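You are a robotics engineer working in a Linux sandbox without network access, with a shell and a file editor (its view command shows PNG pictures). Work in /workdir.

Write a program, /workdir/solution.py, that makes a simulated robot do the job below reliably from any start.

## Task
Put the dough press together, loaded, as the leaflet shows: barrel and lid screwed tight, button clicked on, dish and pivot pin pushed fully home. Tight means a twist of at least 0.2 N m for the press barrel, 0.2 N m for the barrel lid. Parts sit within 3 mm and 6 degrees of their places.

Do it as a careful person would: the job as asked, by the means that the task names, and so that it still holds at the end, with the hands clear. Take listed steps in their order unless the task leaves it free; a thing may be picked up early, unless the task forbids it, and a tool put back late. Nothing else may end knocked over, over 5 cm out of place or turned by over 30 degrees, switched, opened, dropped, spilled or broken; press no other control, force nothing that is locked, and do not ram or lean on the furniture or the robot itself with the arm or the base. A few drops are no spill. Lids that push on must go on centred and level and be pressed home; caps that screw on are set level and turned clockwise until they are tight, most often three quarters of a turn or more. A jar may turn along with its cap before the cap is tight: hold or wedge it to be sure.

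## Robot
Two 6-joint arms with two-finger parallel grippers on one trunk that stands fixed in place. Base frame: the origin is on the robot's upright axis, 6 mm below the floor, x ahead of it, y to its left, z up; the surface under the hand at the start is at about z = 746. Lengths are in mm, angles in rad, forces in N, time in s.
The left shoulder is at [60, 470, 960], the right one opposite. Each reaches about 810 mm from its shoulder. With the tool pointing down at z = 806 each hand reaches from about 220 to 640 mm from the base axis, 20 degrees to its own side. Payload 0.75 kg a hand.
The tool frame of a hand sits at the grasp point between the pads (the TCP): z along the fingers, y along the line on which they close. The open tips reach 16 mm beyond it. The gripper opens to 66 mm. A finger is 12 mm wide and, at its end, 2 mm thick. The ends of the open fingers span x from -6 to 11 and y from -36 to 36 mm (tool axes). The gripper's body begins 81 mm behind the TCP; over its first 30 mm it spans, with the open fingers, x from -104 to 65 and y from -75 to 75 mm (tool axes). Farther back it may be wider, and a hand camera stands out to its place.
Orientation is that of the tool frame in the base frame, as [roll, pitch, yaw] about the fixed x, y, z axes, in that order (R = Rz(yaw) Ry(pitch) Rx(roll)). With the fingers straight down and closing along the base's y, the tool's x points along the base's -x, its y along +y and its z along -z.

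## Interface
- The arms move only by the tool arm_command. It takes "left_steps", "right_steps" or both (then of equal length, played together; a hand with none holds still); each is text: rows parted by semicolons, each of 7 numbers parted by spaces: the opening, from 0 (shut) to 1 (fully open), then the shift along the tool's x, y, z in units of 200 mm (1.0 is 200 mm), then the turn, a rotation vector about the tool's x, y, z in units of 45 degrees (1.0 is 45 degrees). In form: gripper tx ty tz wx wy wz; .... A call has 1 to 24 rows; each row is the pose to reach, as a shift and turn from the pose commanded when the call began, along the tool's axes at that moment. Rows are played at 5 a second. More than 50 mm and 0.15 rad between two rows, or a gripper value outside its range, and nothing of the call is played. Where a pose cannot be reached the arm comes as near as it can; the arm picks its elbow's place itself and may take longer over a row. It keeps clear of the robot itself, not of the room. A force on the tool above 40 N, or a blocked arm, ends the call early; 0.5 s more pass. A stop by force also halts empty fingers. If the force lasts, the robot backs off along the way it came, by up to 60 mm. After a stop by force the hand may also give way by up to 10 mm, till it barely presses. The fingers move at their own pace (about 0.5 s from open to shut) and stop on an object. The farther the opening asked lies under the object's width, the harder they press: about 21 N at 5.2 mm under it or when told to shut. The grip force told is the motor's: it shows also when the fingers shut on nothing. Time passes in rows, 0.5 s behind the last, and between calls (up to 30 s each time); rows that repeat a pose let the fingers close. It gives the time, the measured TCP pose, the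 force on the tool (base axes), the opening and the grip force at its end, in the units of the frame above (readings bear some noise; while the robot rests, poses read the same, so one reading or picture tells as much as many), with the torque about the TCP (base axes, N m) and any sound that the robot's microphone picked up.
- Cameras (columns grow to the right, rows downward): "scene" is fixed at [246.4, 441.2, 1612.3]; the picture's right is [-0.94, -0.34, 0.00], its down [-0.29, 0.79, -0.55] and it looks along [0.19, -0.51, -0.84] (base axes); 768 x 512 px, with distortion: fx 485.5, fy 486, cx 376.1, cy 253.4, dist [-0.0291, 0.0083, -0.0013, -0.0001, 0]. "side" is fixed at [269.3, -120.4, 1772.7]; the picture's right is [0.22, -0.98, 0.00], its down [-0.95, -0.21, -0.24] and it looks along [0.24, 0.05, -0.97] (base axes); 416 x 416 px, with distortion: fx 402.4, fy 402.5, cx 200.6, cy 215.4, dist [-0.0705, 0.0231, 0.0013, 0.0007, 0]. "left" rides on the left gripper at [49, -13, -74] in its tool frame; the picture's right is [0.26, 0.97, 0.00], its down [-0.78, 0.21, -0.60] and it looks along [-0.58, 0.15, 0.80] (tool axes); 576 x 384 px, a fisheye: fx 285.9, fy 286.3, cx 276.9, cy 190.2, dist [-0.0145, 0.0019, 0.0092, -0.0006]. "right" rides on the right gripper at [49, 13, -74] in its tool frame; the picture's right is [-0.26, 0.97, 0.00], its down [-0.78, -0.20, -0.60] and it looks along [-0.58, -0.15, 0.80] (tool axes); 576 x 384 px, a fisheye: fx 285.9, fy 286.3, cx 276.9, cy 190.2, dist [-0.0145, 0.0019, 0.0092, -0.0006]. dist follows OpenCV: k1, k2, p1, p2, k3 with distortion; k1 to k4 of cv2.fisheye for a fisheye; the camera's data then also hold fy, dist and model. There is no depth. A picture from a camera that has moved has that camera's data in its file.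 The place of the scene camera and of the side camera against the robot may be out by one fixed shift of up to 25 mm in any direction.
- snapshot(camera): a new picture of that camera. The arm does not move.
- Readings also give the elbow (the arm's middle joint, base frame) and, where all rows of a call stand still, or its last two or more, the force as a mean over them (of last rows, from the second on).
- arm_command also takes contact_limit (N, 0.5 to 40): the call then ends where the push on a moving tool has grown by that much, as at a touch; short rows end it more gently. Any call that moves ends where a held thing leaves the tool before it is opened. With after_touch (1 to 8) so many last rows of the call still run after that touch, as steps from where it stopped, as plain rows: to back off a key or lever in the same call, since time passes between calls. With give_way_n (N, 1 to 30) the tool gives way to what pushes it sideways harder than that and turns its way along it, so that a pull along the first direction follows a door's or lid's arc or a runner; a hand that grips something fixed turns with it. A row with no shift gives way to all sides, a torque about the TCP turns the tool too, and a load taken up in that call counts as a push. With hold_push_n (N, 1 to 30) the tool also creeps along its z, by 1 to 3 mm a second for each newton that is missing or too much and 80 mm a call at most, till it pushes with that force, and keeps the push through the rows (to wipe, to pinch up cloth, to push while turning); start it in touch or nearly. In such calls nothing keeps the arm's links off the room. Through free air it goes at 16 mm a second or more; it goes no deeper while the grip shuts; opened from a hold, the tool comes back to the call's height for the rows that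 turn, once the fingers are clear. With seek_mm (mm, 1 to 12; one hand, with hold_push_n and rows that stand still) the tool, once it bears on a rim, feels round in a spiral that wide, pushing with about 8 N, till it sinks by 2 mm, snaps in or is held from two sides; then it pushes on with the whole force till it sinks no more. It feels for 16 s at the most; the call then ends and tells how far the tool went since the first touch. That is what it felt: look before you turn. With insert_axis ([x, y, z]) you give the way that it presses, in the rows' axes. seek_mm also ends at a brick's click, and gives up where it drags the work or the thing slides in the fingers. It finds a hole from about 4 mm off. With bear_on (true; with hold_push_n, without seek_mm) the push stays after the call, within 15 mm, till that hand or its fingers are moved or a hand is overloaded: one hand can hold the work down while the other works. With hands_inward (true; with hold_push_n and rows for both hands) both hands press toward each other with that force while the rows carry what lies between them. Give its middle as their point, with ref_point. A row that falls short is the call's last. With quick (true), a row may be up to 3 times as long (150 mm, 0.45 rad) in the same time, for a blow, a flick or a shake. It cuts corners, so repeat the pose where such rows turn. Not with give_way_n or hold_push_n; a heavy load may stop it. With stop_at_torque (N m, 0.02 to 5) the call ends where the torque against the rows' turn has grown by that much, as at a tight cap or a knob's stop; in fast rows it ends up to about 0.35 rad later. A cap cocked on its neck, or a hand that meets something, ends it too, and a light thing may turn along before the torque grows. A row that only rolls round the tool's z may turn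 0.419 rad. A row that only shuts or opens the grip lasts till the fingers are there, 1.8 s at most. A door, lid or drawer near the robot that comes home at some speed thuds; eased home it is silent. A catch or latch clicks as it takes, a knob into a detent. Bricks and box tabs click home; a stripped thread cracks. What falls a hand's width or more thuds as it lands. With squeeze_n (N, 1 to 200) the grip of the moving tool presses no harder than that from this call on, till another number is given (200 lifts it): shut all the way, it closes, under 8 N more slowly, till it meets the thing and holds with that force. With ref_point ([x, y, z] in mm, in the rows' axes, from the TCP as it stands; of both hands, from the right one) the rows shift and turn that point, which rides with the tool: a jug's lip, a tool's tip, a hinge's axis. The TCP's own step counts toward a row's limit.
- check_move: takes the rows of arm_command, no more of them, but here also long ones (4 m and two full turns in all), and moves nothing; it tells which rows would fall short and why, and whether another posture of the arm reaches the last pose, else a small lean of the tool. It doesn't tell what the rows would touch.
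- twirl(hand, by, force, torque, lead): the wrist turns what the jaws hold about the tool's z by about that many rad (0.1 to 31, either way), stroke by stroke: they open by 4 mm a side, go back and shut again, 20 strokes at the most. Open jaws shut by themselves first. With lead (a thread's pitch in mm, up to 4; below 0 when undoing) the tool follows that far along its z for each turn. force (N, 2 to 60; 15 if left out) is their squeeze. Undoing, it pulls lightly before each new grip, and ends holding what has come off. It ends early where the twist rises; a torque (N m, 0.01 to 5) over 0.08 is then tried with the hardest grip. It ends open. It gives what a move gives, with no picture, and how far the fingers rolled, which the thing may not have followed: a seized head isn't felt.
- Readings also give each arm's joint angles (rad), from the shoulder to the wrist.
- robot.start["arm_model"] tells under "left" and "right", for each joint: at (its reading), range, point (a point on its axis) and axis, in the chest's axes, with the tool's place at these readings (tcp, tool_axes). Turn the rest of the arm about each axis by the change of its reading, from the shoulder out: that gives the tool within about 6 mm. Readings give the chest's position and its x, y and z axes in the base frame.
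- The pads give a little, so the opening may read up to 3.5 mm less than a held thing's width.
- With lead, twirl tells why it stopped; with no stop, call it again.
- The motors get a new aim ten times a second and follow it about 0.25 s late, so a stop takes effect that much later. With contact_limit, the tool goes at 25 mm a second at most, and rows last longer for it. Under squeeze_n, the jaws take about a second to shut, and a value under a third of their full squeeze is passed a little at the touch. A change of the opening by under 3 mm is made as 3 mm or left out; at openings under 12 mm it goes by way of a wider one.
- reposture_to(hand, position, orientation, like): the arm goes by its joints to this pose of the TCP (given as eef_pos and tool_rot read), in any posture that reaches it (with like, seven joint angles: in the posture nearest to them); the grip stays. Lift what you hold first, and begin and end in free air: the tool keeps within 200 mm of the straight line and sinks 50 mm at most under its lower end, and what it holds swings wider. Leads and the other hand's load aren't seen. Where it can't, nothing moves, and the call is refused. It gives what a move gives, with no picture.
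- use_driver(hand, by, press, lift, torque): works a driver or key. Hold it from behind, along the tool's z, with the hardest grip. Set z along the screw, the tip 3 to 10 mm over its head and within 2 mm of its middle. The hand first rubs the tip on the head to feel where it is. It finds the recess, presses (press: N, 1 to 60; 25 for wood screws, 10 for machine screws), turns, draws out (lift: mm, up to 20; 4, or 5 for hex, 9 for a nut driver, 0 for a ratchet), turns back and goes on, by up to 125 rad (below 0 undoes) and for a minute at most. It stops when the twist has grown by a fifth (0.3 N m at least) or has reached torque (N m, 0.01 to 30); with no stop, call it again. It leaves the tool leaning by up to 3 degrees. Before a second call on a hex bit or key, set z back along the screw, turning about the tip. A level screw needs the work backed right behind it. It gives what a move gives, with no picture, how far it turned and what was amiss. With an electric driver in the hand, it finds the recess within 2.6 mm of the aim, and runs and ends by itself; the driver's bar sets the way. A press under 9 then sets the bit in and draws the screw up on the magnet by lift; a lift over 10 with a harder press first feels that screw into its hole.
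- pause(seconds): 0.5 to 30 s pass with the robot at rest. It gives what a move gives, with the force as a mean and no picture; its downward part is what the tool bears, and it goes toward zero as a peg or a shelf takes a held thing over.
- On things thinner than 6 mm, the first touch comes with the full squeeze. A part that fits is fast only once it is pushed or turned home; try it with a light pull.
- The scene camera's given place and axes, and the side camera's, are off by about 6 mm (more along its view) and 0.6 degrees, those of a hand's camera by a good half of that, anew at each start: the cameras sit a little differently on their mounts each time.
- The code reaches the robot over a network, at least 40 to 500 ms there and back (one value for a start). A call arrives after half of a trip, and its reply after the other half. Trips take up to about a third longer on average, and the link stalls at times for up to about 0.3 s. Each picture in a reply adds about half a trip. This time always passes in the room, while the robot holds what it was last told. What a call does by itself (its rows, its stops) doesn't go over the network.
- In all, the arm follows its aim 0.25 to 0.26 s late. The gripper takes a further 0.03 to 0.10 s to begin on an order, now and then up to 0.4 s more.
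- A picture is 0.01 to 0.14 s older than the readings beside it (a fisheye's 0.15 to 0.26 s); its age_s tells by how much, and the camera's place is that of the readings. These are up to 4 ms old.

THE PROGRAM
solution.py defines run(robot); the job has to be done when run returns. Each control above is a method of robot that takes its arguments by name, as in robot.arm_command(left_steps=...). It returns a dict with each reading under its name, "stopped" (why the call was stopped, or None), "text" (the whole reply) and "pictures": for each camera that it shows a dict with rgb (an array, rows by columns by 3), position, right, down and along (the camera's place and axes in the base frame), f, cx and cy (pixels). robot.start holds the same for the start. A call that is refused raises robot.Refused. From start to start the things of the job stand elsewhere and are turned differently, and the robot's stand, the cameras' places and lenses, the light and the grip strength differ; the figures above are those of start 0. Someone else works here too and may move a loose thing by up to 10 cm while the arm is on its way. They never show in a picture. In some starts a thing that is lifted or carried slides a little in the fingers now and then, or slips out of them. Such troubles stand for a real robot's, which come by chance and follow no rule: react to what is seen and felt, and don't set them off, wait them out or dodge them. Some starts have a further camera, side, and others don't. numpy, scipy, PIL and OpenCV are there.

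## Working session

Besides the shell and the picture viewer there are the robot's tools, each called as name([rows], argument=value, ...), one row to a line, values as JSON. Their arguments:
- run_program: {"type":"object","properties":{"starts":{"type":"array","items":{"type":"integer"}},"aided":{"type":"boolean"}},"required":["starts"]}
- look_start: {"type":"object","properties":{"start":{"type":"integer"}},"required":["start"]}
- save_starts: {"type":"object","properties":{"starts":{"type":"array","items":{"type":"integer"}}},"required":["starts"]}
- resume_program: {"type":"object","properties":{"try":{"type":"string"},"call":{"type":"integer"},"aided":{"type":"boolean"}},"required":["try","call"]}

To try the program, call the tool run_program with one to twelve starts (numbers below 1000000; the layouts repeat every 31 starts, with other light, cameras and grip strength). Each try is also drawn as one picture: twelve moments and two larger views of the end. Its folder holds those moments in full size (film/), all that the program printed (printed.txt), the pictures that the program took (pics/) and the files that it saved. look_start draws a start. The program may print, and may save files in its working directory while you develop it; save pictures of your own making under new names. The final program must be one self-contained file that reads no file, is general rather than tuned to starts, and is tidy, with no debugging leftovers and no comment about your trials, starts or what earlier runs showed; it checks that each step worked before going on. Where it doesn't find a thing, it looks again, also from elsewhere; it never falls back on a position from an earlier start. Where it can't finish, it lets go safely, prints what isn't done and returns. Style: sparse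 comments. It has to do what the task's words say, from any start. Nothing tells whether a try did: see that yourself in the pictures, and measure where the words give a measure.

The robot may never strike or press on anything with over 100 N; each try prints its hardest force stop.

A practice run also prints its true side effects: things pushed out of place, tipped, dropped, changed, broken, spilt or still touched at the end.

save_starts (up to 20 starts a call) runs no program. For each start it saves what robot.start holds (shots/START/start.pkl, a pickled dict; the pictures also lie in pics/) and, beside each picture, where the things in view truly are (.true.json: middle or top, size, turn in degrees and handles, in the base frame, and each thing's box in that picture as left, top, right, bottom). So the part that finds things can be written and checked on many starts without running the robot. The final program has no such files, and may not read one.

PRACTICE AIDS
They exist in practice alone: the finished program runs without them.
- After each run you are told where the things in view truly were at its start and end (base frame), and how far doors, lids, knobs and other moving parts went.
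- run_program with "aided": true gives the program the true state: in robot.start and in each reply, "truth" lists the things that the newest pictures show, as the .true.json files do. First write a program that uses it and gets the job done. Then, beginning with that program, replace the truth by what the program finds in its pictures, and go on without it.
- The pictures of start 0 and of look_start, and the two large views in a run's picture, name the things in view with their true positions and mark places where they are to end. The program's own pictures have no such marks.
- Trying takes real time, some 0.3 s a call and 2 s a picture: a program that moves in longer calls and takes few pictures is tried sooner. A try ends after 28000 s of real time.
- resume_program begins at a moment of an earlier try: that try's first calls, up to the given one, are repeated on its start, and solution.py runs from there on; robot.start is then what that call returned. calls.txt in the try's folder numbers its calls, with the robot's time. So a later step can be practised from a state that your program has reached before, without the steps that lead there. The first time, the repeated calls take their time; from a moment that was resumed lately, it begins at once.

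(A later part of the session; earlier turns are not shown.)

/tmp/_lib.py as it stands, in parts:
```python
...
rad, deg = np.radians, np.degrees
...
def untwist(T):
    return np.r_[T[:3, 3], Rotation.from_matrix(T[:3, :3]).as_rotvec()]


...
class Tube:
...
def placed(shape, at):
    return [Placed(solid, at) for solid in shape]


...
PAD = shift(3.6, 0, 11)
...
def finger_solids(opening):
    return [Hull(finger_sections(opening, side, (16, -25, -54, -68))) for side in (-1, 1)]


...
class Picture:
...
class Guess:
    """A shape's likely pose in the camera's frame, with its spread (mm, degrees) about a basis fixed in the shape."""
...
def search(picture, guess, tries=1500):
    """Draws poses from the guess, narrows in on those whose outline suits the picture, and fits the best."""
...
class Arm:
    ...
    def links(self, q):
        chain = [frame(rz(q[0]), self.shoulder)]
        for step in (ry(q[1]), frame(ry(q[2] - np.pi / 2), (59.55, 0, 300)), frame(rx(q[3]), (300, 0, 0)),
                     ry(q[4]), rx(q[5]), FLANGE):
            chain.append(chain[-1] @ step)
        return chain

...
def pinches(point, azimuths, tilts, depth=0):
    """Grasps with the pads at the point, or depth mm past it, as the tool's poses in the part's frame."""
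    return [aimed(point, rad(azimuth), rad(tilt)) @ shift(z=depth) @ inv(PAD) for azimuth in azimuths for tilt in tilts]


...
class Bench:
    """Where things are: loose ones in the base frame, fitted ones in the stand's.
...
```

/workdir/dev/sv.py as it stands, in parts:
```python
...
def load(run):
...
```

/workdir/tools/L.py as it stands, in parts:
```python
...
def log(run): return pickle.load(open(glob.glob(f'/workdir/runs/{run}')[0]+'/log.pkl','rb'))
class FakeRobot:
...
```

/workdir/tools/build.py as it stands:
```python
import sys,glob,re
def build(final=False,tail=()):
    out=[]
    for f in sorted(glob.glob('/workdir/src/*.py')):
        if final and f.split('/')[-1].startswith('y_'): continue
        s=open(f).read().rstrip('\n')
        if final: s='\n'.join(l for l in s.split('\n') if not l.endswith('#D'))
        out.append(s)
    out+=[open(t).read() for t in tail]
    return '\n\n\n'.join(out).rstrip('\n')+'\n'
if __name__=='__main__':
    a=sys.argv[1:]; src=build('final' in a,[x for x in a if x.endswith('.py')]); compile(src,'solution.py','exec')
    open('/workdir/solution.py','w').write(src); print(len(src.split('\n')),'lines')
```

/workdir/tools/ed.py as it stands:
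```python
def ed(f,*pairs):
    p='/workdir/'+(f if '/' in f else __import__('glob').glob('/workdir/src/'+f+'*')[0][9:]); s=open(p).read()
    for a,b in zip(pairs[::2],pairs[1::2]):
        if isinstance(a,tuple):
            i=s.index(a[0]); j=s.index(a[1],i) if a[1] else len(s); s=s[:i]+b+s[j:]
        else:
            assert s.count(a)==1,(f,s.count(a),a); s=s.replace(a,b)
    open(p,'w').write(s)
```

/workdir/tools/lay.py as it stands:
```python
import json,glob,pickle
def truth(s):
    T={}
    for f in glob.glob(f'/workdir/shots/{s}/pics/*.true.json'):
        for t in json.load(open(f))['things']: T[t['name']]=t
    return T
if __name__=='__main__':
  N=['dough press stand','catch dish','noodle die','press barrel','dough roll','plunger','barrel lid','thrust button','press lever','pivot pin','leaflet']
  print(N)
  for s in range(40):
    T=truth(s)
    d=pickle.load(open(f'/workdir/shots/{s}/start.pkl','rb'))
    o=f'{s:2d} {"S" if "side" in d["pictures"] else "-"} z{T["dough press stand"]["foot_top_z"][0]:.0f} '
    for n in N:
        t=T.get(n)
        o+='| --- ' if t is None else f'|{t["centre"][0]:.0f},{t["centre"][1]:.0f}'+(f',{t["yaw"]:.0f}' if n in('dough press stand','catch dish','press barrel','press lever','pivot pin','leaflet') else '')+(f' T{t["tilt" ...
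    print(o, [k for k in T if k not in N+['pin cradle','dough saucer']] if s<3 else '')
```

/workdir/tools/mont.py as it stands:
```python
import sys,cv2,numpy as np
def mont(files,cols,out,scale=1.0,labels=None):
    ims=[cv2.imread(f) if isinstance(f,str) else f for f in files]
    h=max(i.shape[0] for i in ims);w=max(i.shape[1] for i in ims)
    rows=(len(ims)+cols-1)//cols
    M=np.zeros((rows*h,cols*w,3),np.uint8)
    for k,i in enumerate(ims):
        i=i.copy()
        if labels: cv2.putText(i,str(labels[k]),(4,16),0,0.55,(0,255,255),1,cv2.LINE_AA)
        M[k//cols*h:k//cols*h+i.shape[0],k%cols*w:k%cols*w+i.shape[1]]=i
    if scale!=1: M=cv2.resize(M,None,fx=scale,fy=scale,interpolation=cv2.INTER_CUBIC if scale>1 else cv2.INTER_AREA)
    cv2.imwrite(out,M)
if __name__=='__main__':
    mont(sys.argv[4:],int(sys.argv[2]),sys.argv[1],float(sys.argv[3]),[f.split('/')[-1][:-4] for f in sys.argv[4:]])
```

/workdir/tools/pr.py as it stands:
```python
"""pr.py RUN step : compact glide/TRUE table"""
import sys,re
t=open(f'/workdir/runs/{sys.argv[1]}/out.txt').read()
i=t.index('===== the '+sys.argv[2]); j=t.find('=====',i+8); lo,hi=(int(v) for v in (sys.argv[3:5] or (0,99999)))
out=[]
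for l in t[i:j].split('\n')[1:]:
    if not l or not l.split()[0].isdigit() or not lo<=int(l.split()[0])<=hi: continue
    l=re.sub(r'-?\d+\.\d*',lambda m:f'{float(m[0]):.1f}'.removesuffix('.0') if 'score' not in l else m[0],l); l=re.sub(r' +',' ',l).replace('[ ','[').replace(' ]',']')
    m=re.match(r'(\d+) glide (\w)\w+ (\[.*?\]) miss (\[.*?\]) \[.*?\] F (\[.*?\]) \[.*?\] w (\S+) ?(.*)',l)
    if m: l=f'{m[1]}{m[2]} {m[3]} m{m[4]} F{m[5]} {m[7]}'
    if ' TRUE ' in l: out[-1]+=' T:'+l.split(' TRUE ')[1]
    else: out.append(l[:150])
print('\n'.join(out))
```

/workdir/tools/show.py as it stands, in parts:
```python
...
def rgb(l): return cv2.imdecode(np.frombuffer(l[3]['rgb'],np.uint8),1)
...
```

```bash
cd /workdir && python3 tools/pr.py 042_start4 barrel 167 188 | cut -c1-200; python3 - <<'E'
import sys,pickle; sys.path.insert(0,'/workdir/tools')
from L import *
b=Bench(FakeRobot(4))
for run in ('042_start4','036_start4','027_start6'):
  for l in pickle.load(open(f'/workdir/runs/{run}/log.pkl','rb')):
    if l[0]=='move' and l[5]['stopped'] and 'left the tool' in l[5]['stopped'] and len(l[3])>7:
        a=getattr(b,l[1]); print(run,l[5]['stopped'][:20],len(l[3]),l[5][l[1]+'_gripper_width'],l[5][l[1]+'_finger_force'])
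        print(' '.join('%s'%np.r_[a.links(q)[-1][:3,3],a.links(q)[-1][:3,2]*10].round().astype(int) for q in [l[2],*l[3][:13],l[4]]))
E
grep -h "TRUE dough" runs/027*/out.txt runs/039*/out.txt runs/042*/out.txt | awk '{print $1,$4,$5,$6,$7,$8}' | tr '\n' ';' | cut -c1-2500
```

```text
167 DRAW barrel left [-80 138.6 0] cost 6.8
168 travel left [621.9 71.1 808.8] q [-0.5 1 0.9 -0.5 0.5 1.6] vias 1 miss [1.3 1.6 0.7] w 65.5 
169 fit ['barrel'] score 0.93 n 206 moved [-2.9 2.45 -1.47] [0.09 -0. -0.5]
170l [622.2 73.6 802.1] m[0.4 1 -0] F[4 -2.4 2.7] 
171l [637.7 72.7 775.3] m[-0.2 0.5 -0.1] F[-14.5 8.7 3] 
172l [641.7 72.5 768.3] m[-0.8 -0.2 0.4] F[-14.8 8.5 3.4] 
173 grip left 0 57 23.3 
175l [561.7 211.1 769.3] m[-0.6 -1.6 -0.7] F[8.4 -3.6 -7.1] 
177 grip left 66 65.9 0 
178l [538.9 210 808.9] m[0.8 -0.5 0.4] F[7.9 -2.1 -4.9] 
178 FETCH barrel left tilt 65 cost 4.4 seat 1.6 0.5
179 travel left [553.5 183.8 802.6] q [-0.4 0.7 1.4 -0.6 0.6 1.7] vias 0 miss [0.5 1.1 0.4] w 65.9 
180 fit ['barrel'] score 0.86 n 184 moved [2.7 -0.02 0.42] [0. -0. 0.19]
181l [557.8 183.7 797.2] m[-0.5 -0.7 -0] F[-9.6 3.7 2.6] 
182l [565.8 183.3 767.3] m[-1.8 0 -0.1] F[-7.6 3.2 1.9] 
183l [567.9 183.2 759.5] m[-0.1 0.9 -0.4] F[-8 4.2 2.9] 
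184 grip left 0 55.5 22.6 
185l [556.2 183.8 803] m[1.8 0.6 0.3] F[10.5 -4.4 -8.2] 
186 held barrel score 0.88 0.61 n 318 moved [-1.76 0.06 -2.5] [0.16 1.95 0.3]
187 STOP stopped in row 9 (left hand): the held thing left the tool; the commanded pose is now the measured one
187 TROUBLE Stopped('the left arm stopped: stopped in row 9 (left hand): the held thing left the tool; the commanded pose is now the measured one') sc
188r [380 -440 961.7] m[2.1 0.5 3.3] F[4.8 0.3 -0.3] heard: thud, thud
042_start4 stopped in row 9 (le 24 0.0 17.4
[564 183 810   2  -5  -9] [564 169 847   2  -5  -8] [557 161 849   2  -5  -8] [549 153 851   2  -5  -8] [542 145 854   1  -6  -8] [534 138 857   1  -6  -8] [526 130 861   0  -6  -8] [518 123 865   0  -6  -8] [510 116 870  -1  -6  -8] [502 109 875  -1  -7  -8] [494 102 880  -2  -7  -7] [486  96 886  -2  -7  -7] [477  90 892  -2  -7  -7] [469  85 899  -3  -7  -7] [508 118 862  -1  -6  -8]
036_start4 stopped in row 9 (le 24 0.0 18.2
[402 178 821  -7   0  -7] [405 168 852  -7  -1  -7] [405 164 857  -7  -1  -7] [406 159 861  -7  -1  -7] [406 155 866  -7  -1  -7] [406 150 871  -6  -2  -7] [406 146 876  -6  -2  -7] [406 142 880  -6  -2  -7] [406 137 885  -6  -2  -7] [406 133 891  -6  -2  -7] [406 129 896  -6  -3  -7] [406 125 901  -6  -3  -7] [405 120 907  -6  -3  -7] [405 116 912  -6  -3  -7] [403 141 863  -7  -2  -7]
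027_start6 stopped in row 11 (l 24 0.0 19.5
[287  62 821  -6   2  -8] [289  58 855  -6   2  -8] [288  61 858  -6   1  -8] [287  64 861  -6   1  -8] [286  67 865  -6   1  -8] [285  70 868  -6   1  -8] [284  72 871  -7   1  -7] [283  75 875  -7   0  -7] [282  78 878  -7   0  -7] [281  81 882  -7   0  -7] [281  83 885  -7   0  -7] [280  86 889  -7   0  -7] [279  89 892  -7  -1  -7] [278  91 896  -8  -1  -7] [278  87 866  -7   0  -7]
330 [ -0.8 -1.4 163. ];331 [ -2.1 -2. 155. ];332 [ -0.8 -1.4 149. ];333 [ -0.8 -1.4 143. ];334 [ -0.8 -1.4 137. ];335 [ -0.8 -1.4 132. ];338 [ -1.5 -3.3 100. ];623 [-1.1 -2.4 97. ] yaw;347 [ -2.8 -2. 160. ];348 [ -2.8 -2. 155. ];349 [ -1.6 -1.4 150. ];350 [ -1.6 -1.4 146. ];351 [ -1.6 -1.4 139. ];352 [ -1.6 -1.4 133. ];355 [ 2.6 -1.7 100. ];634 [ 2.6 -1.3 99. ];463 [ -2.4 -1.7 165. ];464 [ -2.7 -0.4 159. ];465 [ -1.9 -0.9 153. ];466 [ -1.3 -0. 149. ];467 [ -1.9 -0.9 144. ];468 [ -1.9 -0.9 140. ];469 [ -1.9 -0.9 135. ];472 [ 0.6 1.2 100. ];721 [ 0.3 1.5 98. ];389 [ -3.1 -2.5 163. ];390 [ -2.1 -2.4 156. ];391 [ -2.1 -2.4 151. ];392 [ -1.1 -2.3 146. ];393 [ -2. -3.4 141. ];394 [ -2. -3.4 136. ];397 [ 0.7 -1. 100. ];947 [ 2.7 -0.7 100. ];543 [ -0.5 -0.5 164. ];544 [ -1.3 -1.1 158. ];545 [ -0.5 -0.5 153. ];546 [ -1.1 0.3 149. ];547 [ -1.1 0.3 146. ];548 [ -1.1 0.3 142. ];549 [ -1.1 0.3 139. ];550 [ -1.3 -1.1 135. ];553 [-1.9 -0.3 99. ] yaw;864 [-2.3 0.8 97. ] yaw;422 [ -0.2 2.4 160. ];423 [ 0.4 1.6 155. ];424 [ 0.4 1.6 148. ];425 [ 0.4 1.6 143. ];426 [ 1.1 0.8 138. ];427 [ 0.4 1.6 133. ];430 [ 1.1 0.8 99. ];693 [ 1.3 1.6 97. ];356 [ -1.4 -1.5 161. ];357 [ -0. 1. 159.] yaw;358 [ -0. 1. 154.] yaw;359 [ -0. 1. 152.] yaw;360 [ -0. 1. 148.] yaw;361 [ -0. 1. 144.] yaw;362 [ 0.9 1.3 142. ];363 [ 0.9 1.3 138. ];364 [ 1.2 0.3 133. ];367 [ 1.8 -1.6 99. ];894 [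 2.1 -2.2 99. ];449 [-257. 84.4 25. ] yaw;285 [ -2.1 -0.3 161. ];286 [ -2.5 -1.2 154. ];287 [ -1.2 -0.8 152. ];288 [ 0.2 -0.4 150. ];289 [ 0.2 -0.4 147. ];290 [ 1.5 0.1 145. ];291 [ 1.5 0.1 142. ];292 [ 1.5 0.1 138. ];295 [ 2. -1.3 99. ];619 [ 1.1 -0.8 99. ];273 [ -1.2 1.6 164. ];274 [ -3.8 -0.9 155. ];275 [ -1.8 -0.6 152. ];276 [ -0.8 -0.4 151. ];277 [ -0.8 -0.4 149. ];279 [ 0.2 -0.2 149. ];280 [ 0.2 -0.2 147. ];281 [ 1. 1. 144.] yaw;282 [ 1.2 0. 142. ];283 [ 1.2 0. 138. ];286 [ 1.6 3.2 100. ];528 [ 1.6 3.2 99. ];
```

```bash
cd /workdir && python3 tools/pr.py 042_start9 dough | cut -c1-170; python3 - <<'E'
import json
for t in json.load(open(sorted(__import__('glob').glob('/workdir/shots/9/pics/*scene.true.json'))[0])):
    if t['name'] in ('dough roll','plunger','press barrel'): print(t)
E
SC=1.3 python3 tools/show.py 042_start9:266,271
```

```text
258 FETCH dough left tilt -22 cost 0.5 seat 0.2 0.1
259 travel left [593 310.2 842.9] q [-0.3 0.6 1.5 0.1 0.7 -0] vias 1 miss [0.3 -0.1 2.3] w 66.1 
260 fit ['dough'] score 0.97 n 122 moved [-0.99 0.32 1.24] [0.09 -0.18 -0.]
261l [592.1 310.5 838.1] m[0.6 -0.4 2.5] F[2.1 -0.6 2.6] 
262l [592.1 310.5 807.1] m[0.1 0 1.1] F[2.3 -0.8 3.2] 
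263l [592.1 310.5 799.1] m[-0.8 0.3 -0.7] F[2.1 -1.1 2.7] 
264 grip left 0 38.5 4.2 
265l [592.1 310.5 844.1] m[-2 -0.2 -2] F[-1.9 0.7 -5.2] 
266 held dough score 0.55 0.38 n 65 moved [-3.83 -0.57 3.89] [-2.3 -6.82 0.92]
267 travel left [368.9 -26.6 961.4] q [-1 0.7 0.9 0 1.3 -0] vias 0 miss [1.7 -0 -1.1] w 38.5 
268l [368.9 -26.6 945.4] m[0 0.3 -0.8] F[2.7 -1.8 2.4] 
269 held dough score 0.59 0.39 n 68 moved [-0.13 0. -0.08] [-0.26 0.11 0.06]
269 fit ['stand'] score 0.77 n 272 moved [-1.03 1.39 0.78] [0.07 -0. 0.14]
270l [367.9 -25.4 941] m[-0.6 -0.4 -1.4] F[8.8 -13.8 0.7] 
271 held dough score 0.58 0.39 n 71 moved [0.86 -0.64 -1.39] [0.11 0.09 0.08]
271 fit ['stand'] score 0.73 n 253 moved [-0.58 1. 0.77] [0.05 -0.05 0.23]
272l [369.3 -26.3 934.9] m[-1.7 -0.5 1.1] F[6.9 -12.6 0.6] 
273l [369.3 -26.3 932.9] m[2.3 -1.6 1.4] F[-7.8 11.7 -3]  T:dough [-1.2 1.6 164] yaw -24 tilt 6 [141 186]
274l [369.4 -26.3 928.3] m[0.7 1.4 -2.4] F[3.1 -2.9 2.9] 
274 feed 53 [0.8 1.4 0] [0 0 0] T:dough [-3.8 -0.9 155] yaw -24 tilt 7 [133 178]
275l [369.4 -26.3 919.9] m[0.1 -0.2 1.2] F[2 -4.1 5.2] 
275 feed 48.2 [0.5 -0.5 0] [0 0 0] T:dough [-1.8 -0.6 152] yaw -26 tilt 11 [127 176]
276l [369.4 -26.3 915.1] m[0.2 -0.9 4.4] F[2.9 -4.3 4.3] 
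276 feed 46.7 [0.6 -1.3 0] [0 0 0] T:dough [-0.8 -0.4 151] yaw -27 tilt 14 [125 176]
277l [369.4 -26.3 913.6] m[0.2 -1 4.6] F[2.8 -6.5 5.1] 
277 feed 45.3 [0.7 -1.5 0] [0 0 0] T:dough [-0.8 -0.4 149] yaw -28 tilt 16 [123 175]
278l [368.9 -25.4 921.2] m[-1.1 0 -1] F[1.1 -2.2 -4.2] 
279l [368.9 -25.4 911.4] m[-0.3 -1.9 4.6] F[2.8 -3.7 5.1] 
279 feed 43.2 [-0.4 -1.4 0] [0 0 0] T:dough [0.2 -0.2 149] yaw -30 tilt 21 [121 176]
280l [368.9 -25.4 909.3] m[-0.6 -1.5 4.2] F[3.4 -4.7 3.8] 
280 feed 40.7 [-0.7 -1.1 0] [0 0 0] T:dough [0.2 -0.2 147] yaw -31 tilt 25 [119 175]
281l [368.9 -25.4 906.9] m[-0.6 -1.5 4] F[3.1 -4.8 3.8] 
281 feed 38 [-0.7 -1 0] [0 0 0] T:dough [1 1 144] yaw -32 tilt 30 [115 174]
282l [368.9 -25.4 904.2] m[-1 -1.6 3.5] F[2.5 -2.9 3.4] 
282 feed 34.8 [-1.2 -1.1 0] [0 0 0] T:dough [1.2 0 142] yaw -33 tilt 34 [111 172]
283l [368.9 -25.4 901.1] m[-1.5 -0.8 -1] F[3.5 -4.3 5.8] 
283 feed 27.2 [-1.8 0.1 0] [0 0 0] T:dough [1.2 0 138] yaw -33 tilt 23 [110 166]
285 grip left 61.4 40.7 0.1 
286l [369 -25.3 944.9] m[1.1 0.7 0.9] F[-0.6 -0.7 -4.6]  T:dough [1.6 3.2 100] yaw -62 tilt 0 [80 120]
287 CHECKPOINT load_dough 573.3 cpu 35.1
287 Traceback (most recent call last):
  File "<stdin>", line 3, in <module>
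TypeError: string indices must be integers, not 'str'
```

View /workdir/v/m.png

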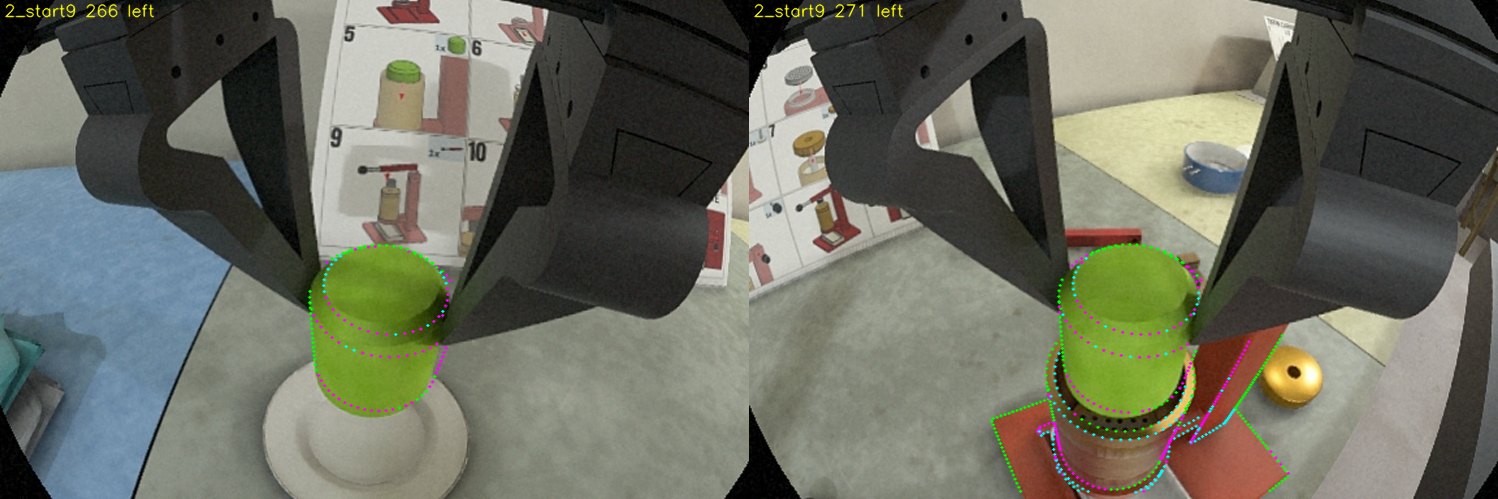

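```bash
cd /workdir && for r in 027_start1 027_start10 027_start2 027_start3 027_start5 027_start6 039_start4 042_start7; do python3 tools/pr.py $r dough | grep -E "FETCH|grip left 0|held|T:dough" | sed -E 's/.*FETCH dough left (tilt [-0-9]+).*/\1/; s/.*grip left 0 /w/; s/.*held dough score ([0-9.]+).*moved /\1/; s/.*T:dough.*tilt ([0-9]+).*/t\1/' | tr '\n' ' '; echo; done; python3 - <<'E'
import sys; sys.path.insert(0,'/workdir/tools')
from L import *
for n in ('dough roll','plunger','press barrel'): print(truth(9)[n])
E
RAW=1 SC=3 BOX=200,160,390,340 python3 tools/show.py 042_start9:260,266 042_start7:277
```

```text
tilt -0 w39.9 2.8  0.55[-1.92 0.35 4.28] [-0.26 0.04 0.] wide 0.60 0.40 [-2.07 0.45 4.87] [-1.11 -0.48 -0.] 0.63[-0.19 -0.08 0.57] [-0.8 -0.23 0.01] wide 0.64 0.43 [-2.44 0.76 -0.27] [-0.71 7.23 -0.46] 0.61[0.42 -0.13 -0.51] [0.29 -0.13 0.01] wide 0.73 0.42 [0.28 -0.29 -1.24] [0.98 1.6 0.2] t1 t1 t1 t1 t1 t1 t0 
tilt -0 w38.2 3.9  0.48[-3.79 0.43 0.35] [0.08 -0.05 0.] wide 0.51 0.34 [-4.26 0.82 0.55] [0.9 1.04 0.01] 0.51[-0.65 0.64 0.92] [-0.49 0.1 -0.09] wide 0.50 0.36 [-1.22 0.51 -0.34] [-1.84 4.69 -0.63] 0.54[-0.09 0.12 0.22] [-0.22 -0.17 -0.02] wide 0.55 0.34 [-0.5 0.24 0.] [0.26 1.33 -0.35] t1 t1 t1 t1 t1 t1 t0 
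tilt -12 w39.4 2.9  0.38[-2.53 -0.03 2.77] [0.67 -0.96 -0.14] wide 0.55 0.35 [-4.14 0.83 6.03] [-0.59 -4.03 0.12] 0.51[0.01 0.14 -0.13] [0.36 -0.08 -0.08] wide 0.53 0.38 [0.22 -0.94 -2.2] [0.01 3.14 1.49] 0.51[0.41 -0.1 -0.73] [0.04 0.38 0.01] wide 0.54 0.35 [-0.85 -0.53 -1.34] [0.31 4.95 0.79] t3 t3 t3 t3 t2 t2 t2 t0 
tilt -0 w38.8 3.7  0.47[-3.3 0.62 2.83] [-0.17 -0.04 -0.] wide 0.55 0.36 [-4.2 1.13 3.94] [-0.46 0.83 -0.] 0.50[-0.04 0.12 -0.06] [0.22 -0.12 -0.02] wide 0.55 0.36 [-1.02 0.14 -1.11] [-0.2 5.02 -0.2] 0.48[0.1 0.02 -0.08] [0. -0.23 -0.] wide 0.51 0.36 [-0.32 0.09 -0.22] [0.15 0.88 -0.13] t1 t1 t1 t1 t1 t1 t0 
tilt -0 w39.2 3  0.47[-1.1 0.4 3.07] [-0.24 0.14 -0.] wide 0.60 0.36 [-2.45 1.32 5.31] [-0.71 1.79 -0.] 0.48[0.26 0.01 0.93] [-0.4 -0.06 -0.] wide 0.58 0.37 [-1.67 0.32 -0.94] [-2.08 6.92 -0.12] 0.49[-0.09 0.05 1.11] [-0.15 -0.13 -0.] wide 0.54 0.36 [-1.94 0.67 0.09] [-1.02 6.04 -0.18] t1 t1 t1 t0 t0 t0 t0 t0 t0 
tilt -12 w39.4 2.6  0.52[-4.09 -0.67 1.2] [0.33 -0.83 -0.07] wide 0.56 0.38 [-4.87 -0.09 2.84] [-1.37 -3.99 0.28] 0.48[0.01 0.01 0.01] [-0.34 -0.37 0.06] wide 0.46 0.31 [0.66 -0.25 -0.25] [-2.93 -1.68 0.91] 0.52[0.22 -0.09 -0.08] [-0.55 -0.94 0.12] wide 0.53 0.34 [0.74 -0.25 -0.55] [-3.29 -1.07 0.97] t2 t1 t2 t2 t1 t2 t0 
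tilt -0 w40 2.8  0.64[-2.1 0.94 3.58] [-0.57 0.09 -0.] 0.71[0.49 -0.7 1.35] [0.13 0.3 0.05] 0.72[0.33 -0.25 -0.25] [-0.25 -0.27 0.02] t1 t1 t1 t1 t1 t1 t1 t1 t1 t0 
tilt -12 w39.4 3.6  0.57[-5.26 0.72 6.42] [-0.56 -3.71 0.12] 0.57[-0.19 0.1 0.13] [0.03 -0.18 -0.02] 0.56[1.19 -0.86 -1.64] [-0.41 0.4 0.25] t4 t4 t9 t13 t19 t25 t31 t25 t0 
{'name': 'dough roll', 'centre': [591.0, 318.0, 773.0], 'size': [44.0, 43.0, 40.0], 'yaw': -84.0, 'tilt': 0, 'foot_top_z': [753.0, 793.0], 'box': [326, 239, 351, 267]}
{'name': 'plunger', 'centre': [356.0, 188.0, 777.0], 'size': [49.0, 49.0, 57.0], 'yaw': -16.0, 'tilt': 0, 'foot_top_z': [748.0, 805.0], 'box': [302, 109, 334, 142]}
{'name': 'press barrel', 'centre': [633.0, 43.0, 777.0], 'size': [58.0, 58.0, 76.0], 'yaw': 106.0, 'tilt': 90, 'foot_top_z': [748.0, 806.0], 'box': [177, 225, 223, 256]}
```

View /workdir/v/m.png

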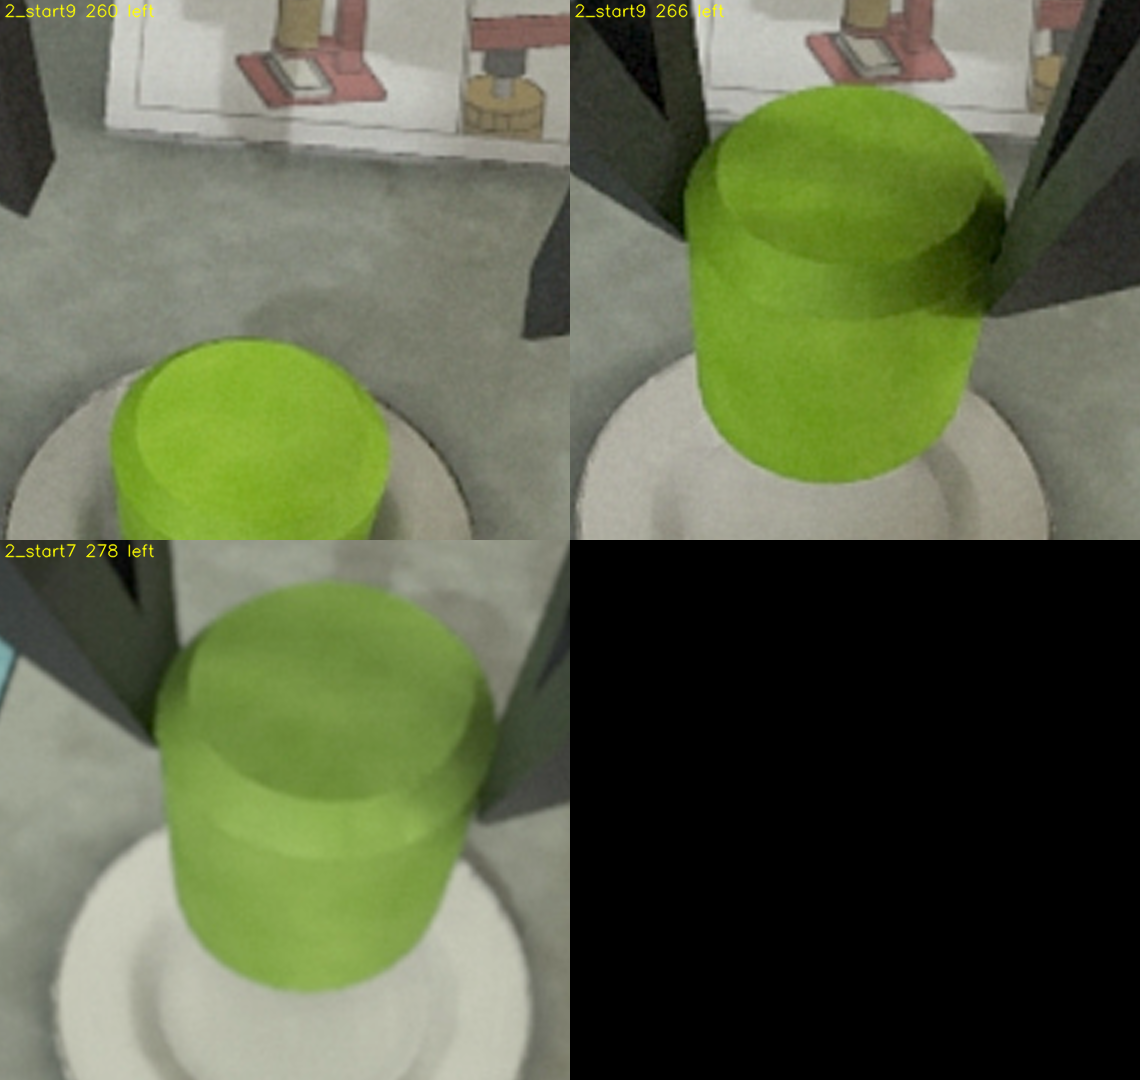

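```bash
cd /workdir && sed -n '/^class Tube/,/^class Ball/p;/^class Placed/,$p' src/b_solids.py; grep -n -A4 "^def inv\|^inv\|^def frame\|^def place" src/a_math.py
```

```text
class Tube:
    def __init__(self, tint, radius, z, bore=0., bevel=0.):
        self.tint, self.radius, self.z, self.bore, self.bevel = tint, radius, z, bore, bevel

    def edges(self, eye, step):
        out = []
        for radius, side in ((self.radius, 1), (self.bore, -1))[:1 + (self.bore > 0)]:
            n = max(12, int(2 * np.pi * radius / step))
            a = np.arange(n) * 2 * np.pi / n
            radial, along = np.c_[np.cos(a), np.sin(a), 0 * a], np.c_[-np.sin(a), np.cos(a), 0 * a]
            for z, up in zip(self.z, (-1, 1)):
                points, away = radial * radius + UP * z, radial * side + UP * up
                wall, face = ((eye - points) * radial).sum(1) * side > 0, (eye[2] - z) * up > 0
                if self.bevel and side > 0:
                    graze = unit(np.cross(along, eye - points))
                    graze *= np.sign((graze * away).sum(1))[:, None]
                    points = points + self.bevel * (np.where((wall & face)[:, None], unit(away), graze) - away)
                out.append((points[wall | face], along[wall | face], away[wall | face]))
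        reach, n = norm(eye[:2]), int((self.z[1] - self.z[0] - 2 * self.bevel) / step)
        if reach > 1.05 * self.radius and n > 0:
            heights = np.linspace(self.z[0] + self.bevel, self.z[1] - self.bevel, 2 * n + 1)[1::2]
            for side in (-1, 1):
                a = np.arctan2(eye[1], eye[0]) + side * np.arccos(self.radius / reach)
                radial = np.tile([np.cos(a), np.sin(a), 0], (n, 1))
                out.append((radial * self.radius + np.outer(heights, UP), np.tile(UP, (n, 1)), radial))
        return out

    def hit(self, eye, rays, shrink):
        square = rays[:, 0] ** 2 + rays[:, 1] ** 2 + 1e-12
        middle = -(rays[:, :2] @ eye[:2]) / square

        def span(radius):
            half = np.sqrt(np.maximum(middle ** 2 - (eye[:2] @ eye[:2] - radius ** 2) / square, 0))
            return middle - half, middle + half

        a, b = (self.z[0] + shrink - eye[2]) / rays[:, 2], (self.z[1] - shrink - eye[2]) / rays[:, 2]
        near, far = span(self.radius - shrink)
        near, far = np.maximum(np.minimum(a, b), near), np.minimum(np.maximum(a, b), far)
        if self.bore:
            a, b = span(self.bore + shrink)
            near = np.where((near > a) & (near < b), b, near)
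        return np.where((near < far) & (near > 0), near, np.inf)

    def gap(self, points):
        a = np.hypot(points[..., 0], points[..., 1]) - self.radius
        b = np.maximum(self.z[0] - points[..., 2], points[..., 2] - self.z[1])
        return np.hypot(np.maximum(a, 0), np.maximum(b, 0)) + np.minimum(np.maximum(a, b), 0)


class Ball:
class Placed:
    def __init__(self, solid, at):
        self.solid, self.tint, self.at, self.back = solid, solid.tint, at, inv(at)

    def edges(self, eye, step):
        R = self.at[:3, :3].T
        return [(place(self.at, points), along @ R, away @ R)
                for points, along, away in self.solid.edges(place(self.back, eye), step)]

    def hit(self, eye, rays, shrink):
        return self.solid.hit(place(self.back, eye), rays @ self.at[:3, :3], shrink)

    def gap(self, points):
        return self.solid.gap(place(self.back, points))


def placed(shape, at):
    return [Placed(solid, at) for solid in shape]


def circle(count, radius, z=0.):
    a = np.arange(count) * 2 * np.pi / count
    return np.c_[radius * np.cos(a), radius * np.sin(a), 0 * a + z]


def hits(shape, eye, rays, shrink=0.):
    with np.errstate(all='ignore'):
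        return np.array([solid.hit(eye, rays, shrink) for solid in shape])
67:def frame(R, p):
68-    T = np.eye(4)
69-    T[:3, :3] = R[:3, :3]
70-    T[:3, 3] = p
71-    return T
--
88:def place(T, points):
89-    return np.asarray(points, float) @ T[:3, :3].T + T[:3, 3]
90-
91-
92-def unit(v):
```

```bash
cd /workdir && python3 - <<'E'
import sys; sys.path.insert(0,'tools')
from ed import ed
ed('b_solids',"rays @ self.at[:3, :3], shrink)","rays @ self.back[:3, :3].T, shrink)")
E
cat > dev/dough.py <<'E'
import sys,re; sys.path.insert(0,'/workdir/tools')
from L import *
from show import load,rgb
from scipy.optimize import minimize
D=[]
for r in '027_start1 027_start10 027_start2 027_start3 027_start5 027_start6 039_start4 042_start7 042_start9'.split():
    t=open(f'/workdir/runs/{r}/out.txt').read(); tilt=-float(re.search(r'FETCH dough left tilt (\S+)',t)[1]); c=int(re.search(r'(\d+) +held dough',t)[1])
    l=[l for l in load(r) if l[2]==c][0]; D.append((r,Picture({**l[3],'rgb':rgb(l)}),l[5],l[6],inv(pinches((0,0,33),[0],[tilt])[0]),tilt))
def fit(d,shape,s,sp=(2.5,.7,2.5,1,3,1)):
    r,p,w,m,h,_=d
    f=search(p,Guess(placed(shape,np.diag([*s,1])),inv(m)@h,sp,inv(h)@PAD,[(finger_solids(w),inv(m))]))
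    return f,untwist(inv(h)@m@f.pose)
if __name__=='__main__':
  sh=[Tube('green',21.7,(4.5,36.2)),Tube('green',17.6,(40,40.2)),Tube('green',17.6,(0,.2))]
  for d in D:
    R=[(f.merit,s,f.score,c) for s in itertools.product((.96,1,1.04,1.08),(.86,.89,.92,.95),(1,1.04)) for f,c in [fit(d,sh,s)]]
    m,s,sc,c=max(R,key=first); print(d[0],d[5],d[2],round(m,2),s,round(sc,2),c[:3],deg(c[3:]))
E
python3 dev/dough.py
```

```text
027_start1 0.0 39.9 0.68 (1.04, 0.95, 1) 0.97 [ 1.69  0.39 -3.53] [ 0.02 -0.03  0.09]
027_start10 0.0 38.2 0.61 (1, 0.89, 1) 0.89 [ 2.15 -0.2   2.9 ] [-0.07 -0.62 -0.52]
027_start2 12.0 39.4 0.63 (1.08, 0.95, 1) 0.91 [ 4.52  0.34 -4.46] [-0.11  0.43  0.12]
027_start3 0.0 38.8 0.65 (1.08, 0.95, 1) 0.97 [ 3.75  0.58 -4.4 ] [-0.13  0.27 -0.74]
027_start5 0.0 39.2 0.6 (1.08, 0.95, 1) 0.9 [ 2.01  1.05 -5.74] [ 0.63 -0.28 -0.6 ]
027_start6 12.0 39.4 0.66 (1, 0.92, 1.04) 0.95 [ 3.74 -0.09 -0.68] [-0.18 -1.48  0.07]
039_start4 0.0 40.0 0.67 (1.04, 0.95, 1) 0.99 [ 1.5   0.47 -3.83] [ 0.13  0.19 -0.94]
042_start7 12.0 39.4 0.6 (1.08, 0.95, 1) 0.9 [ 4.57  0.24 -3.97] [-0.32  1.04  0.31]
042_start9 22.0 38.5 0.67 (1, 0.89, 1) 0.95 [ 2.11 -0.21  1.25] [-0.14 -0.63 -0.07]
```

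```bash
cd /workdir; ls; wc -l src/*
```

```text
dev
pics
runs
shots
solution.py
src
start0
tools
v
   115 src/a_math.py
   215 src/b_solids.py
    40 src/c_hand.py
   222 src/d_track.py
   189 src/e_arm.py
    55 src/f_calibration.py
    88 src/g_parts.py
   104 src/h_bench.py
    99 src/i_sight.py
   155 src/ia_survey.py
   240 src/j_handling.py
   356 src/k_steps.py
   194 src/l_stand.py
    74 src/m_run.py
    80 src/y_debug.py
  2226 total
```

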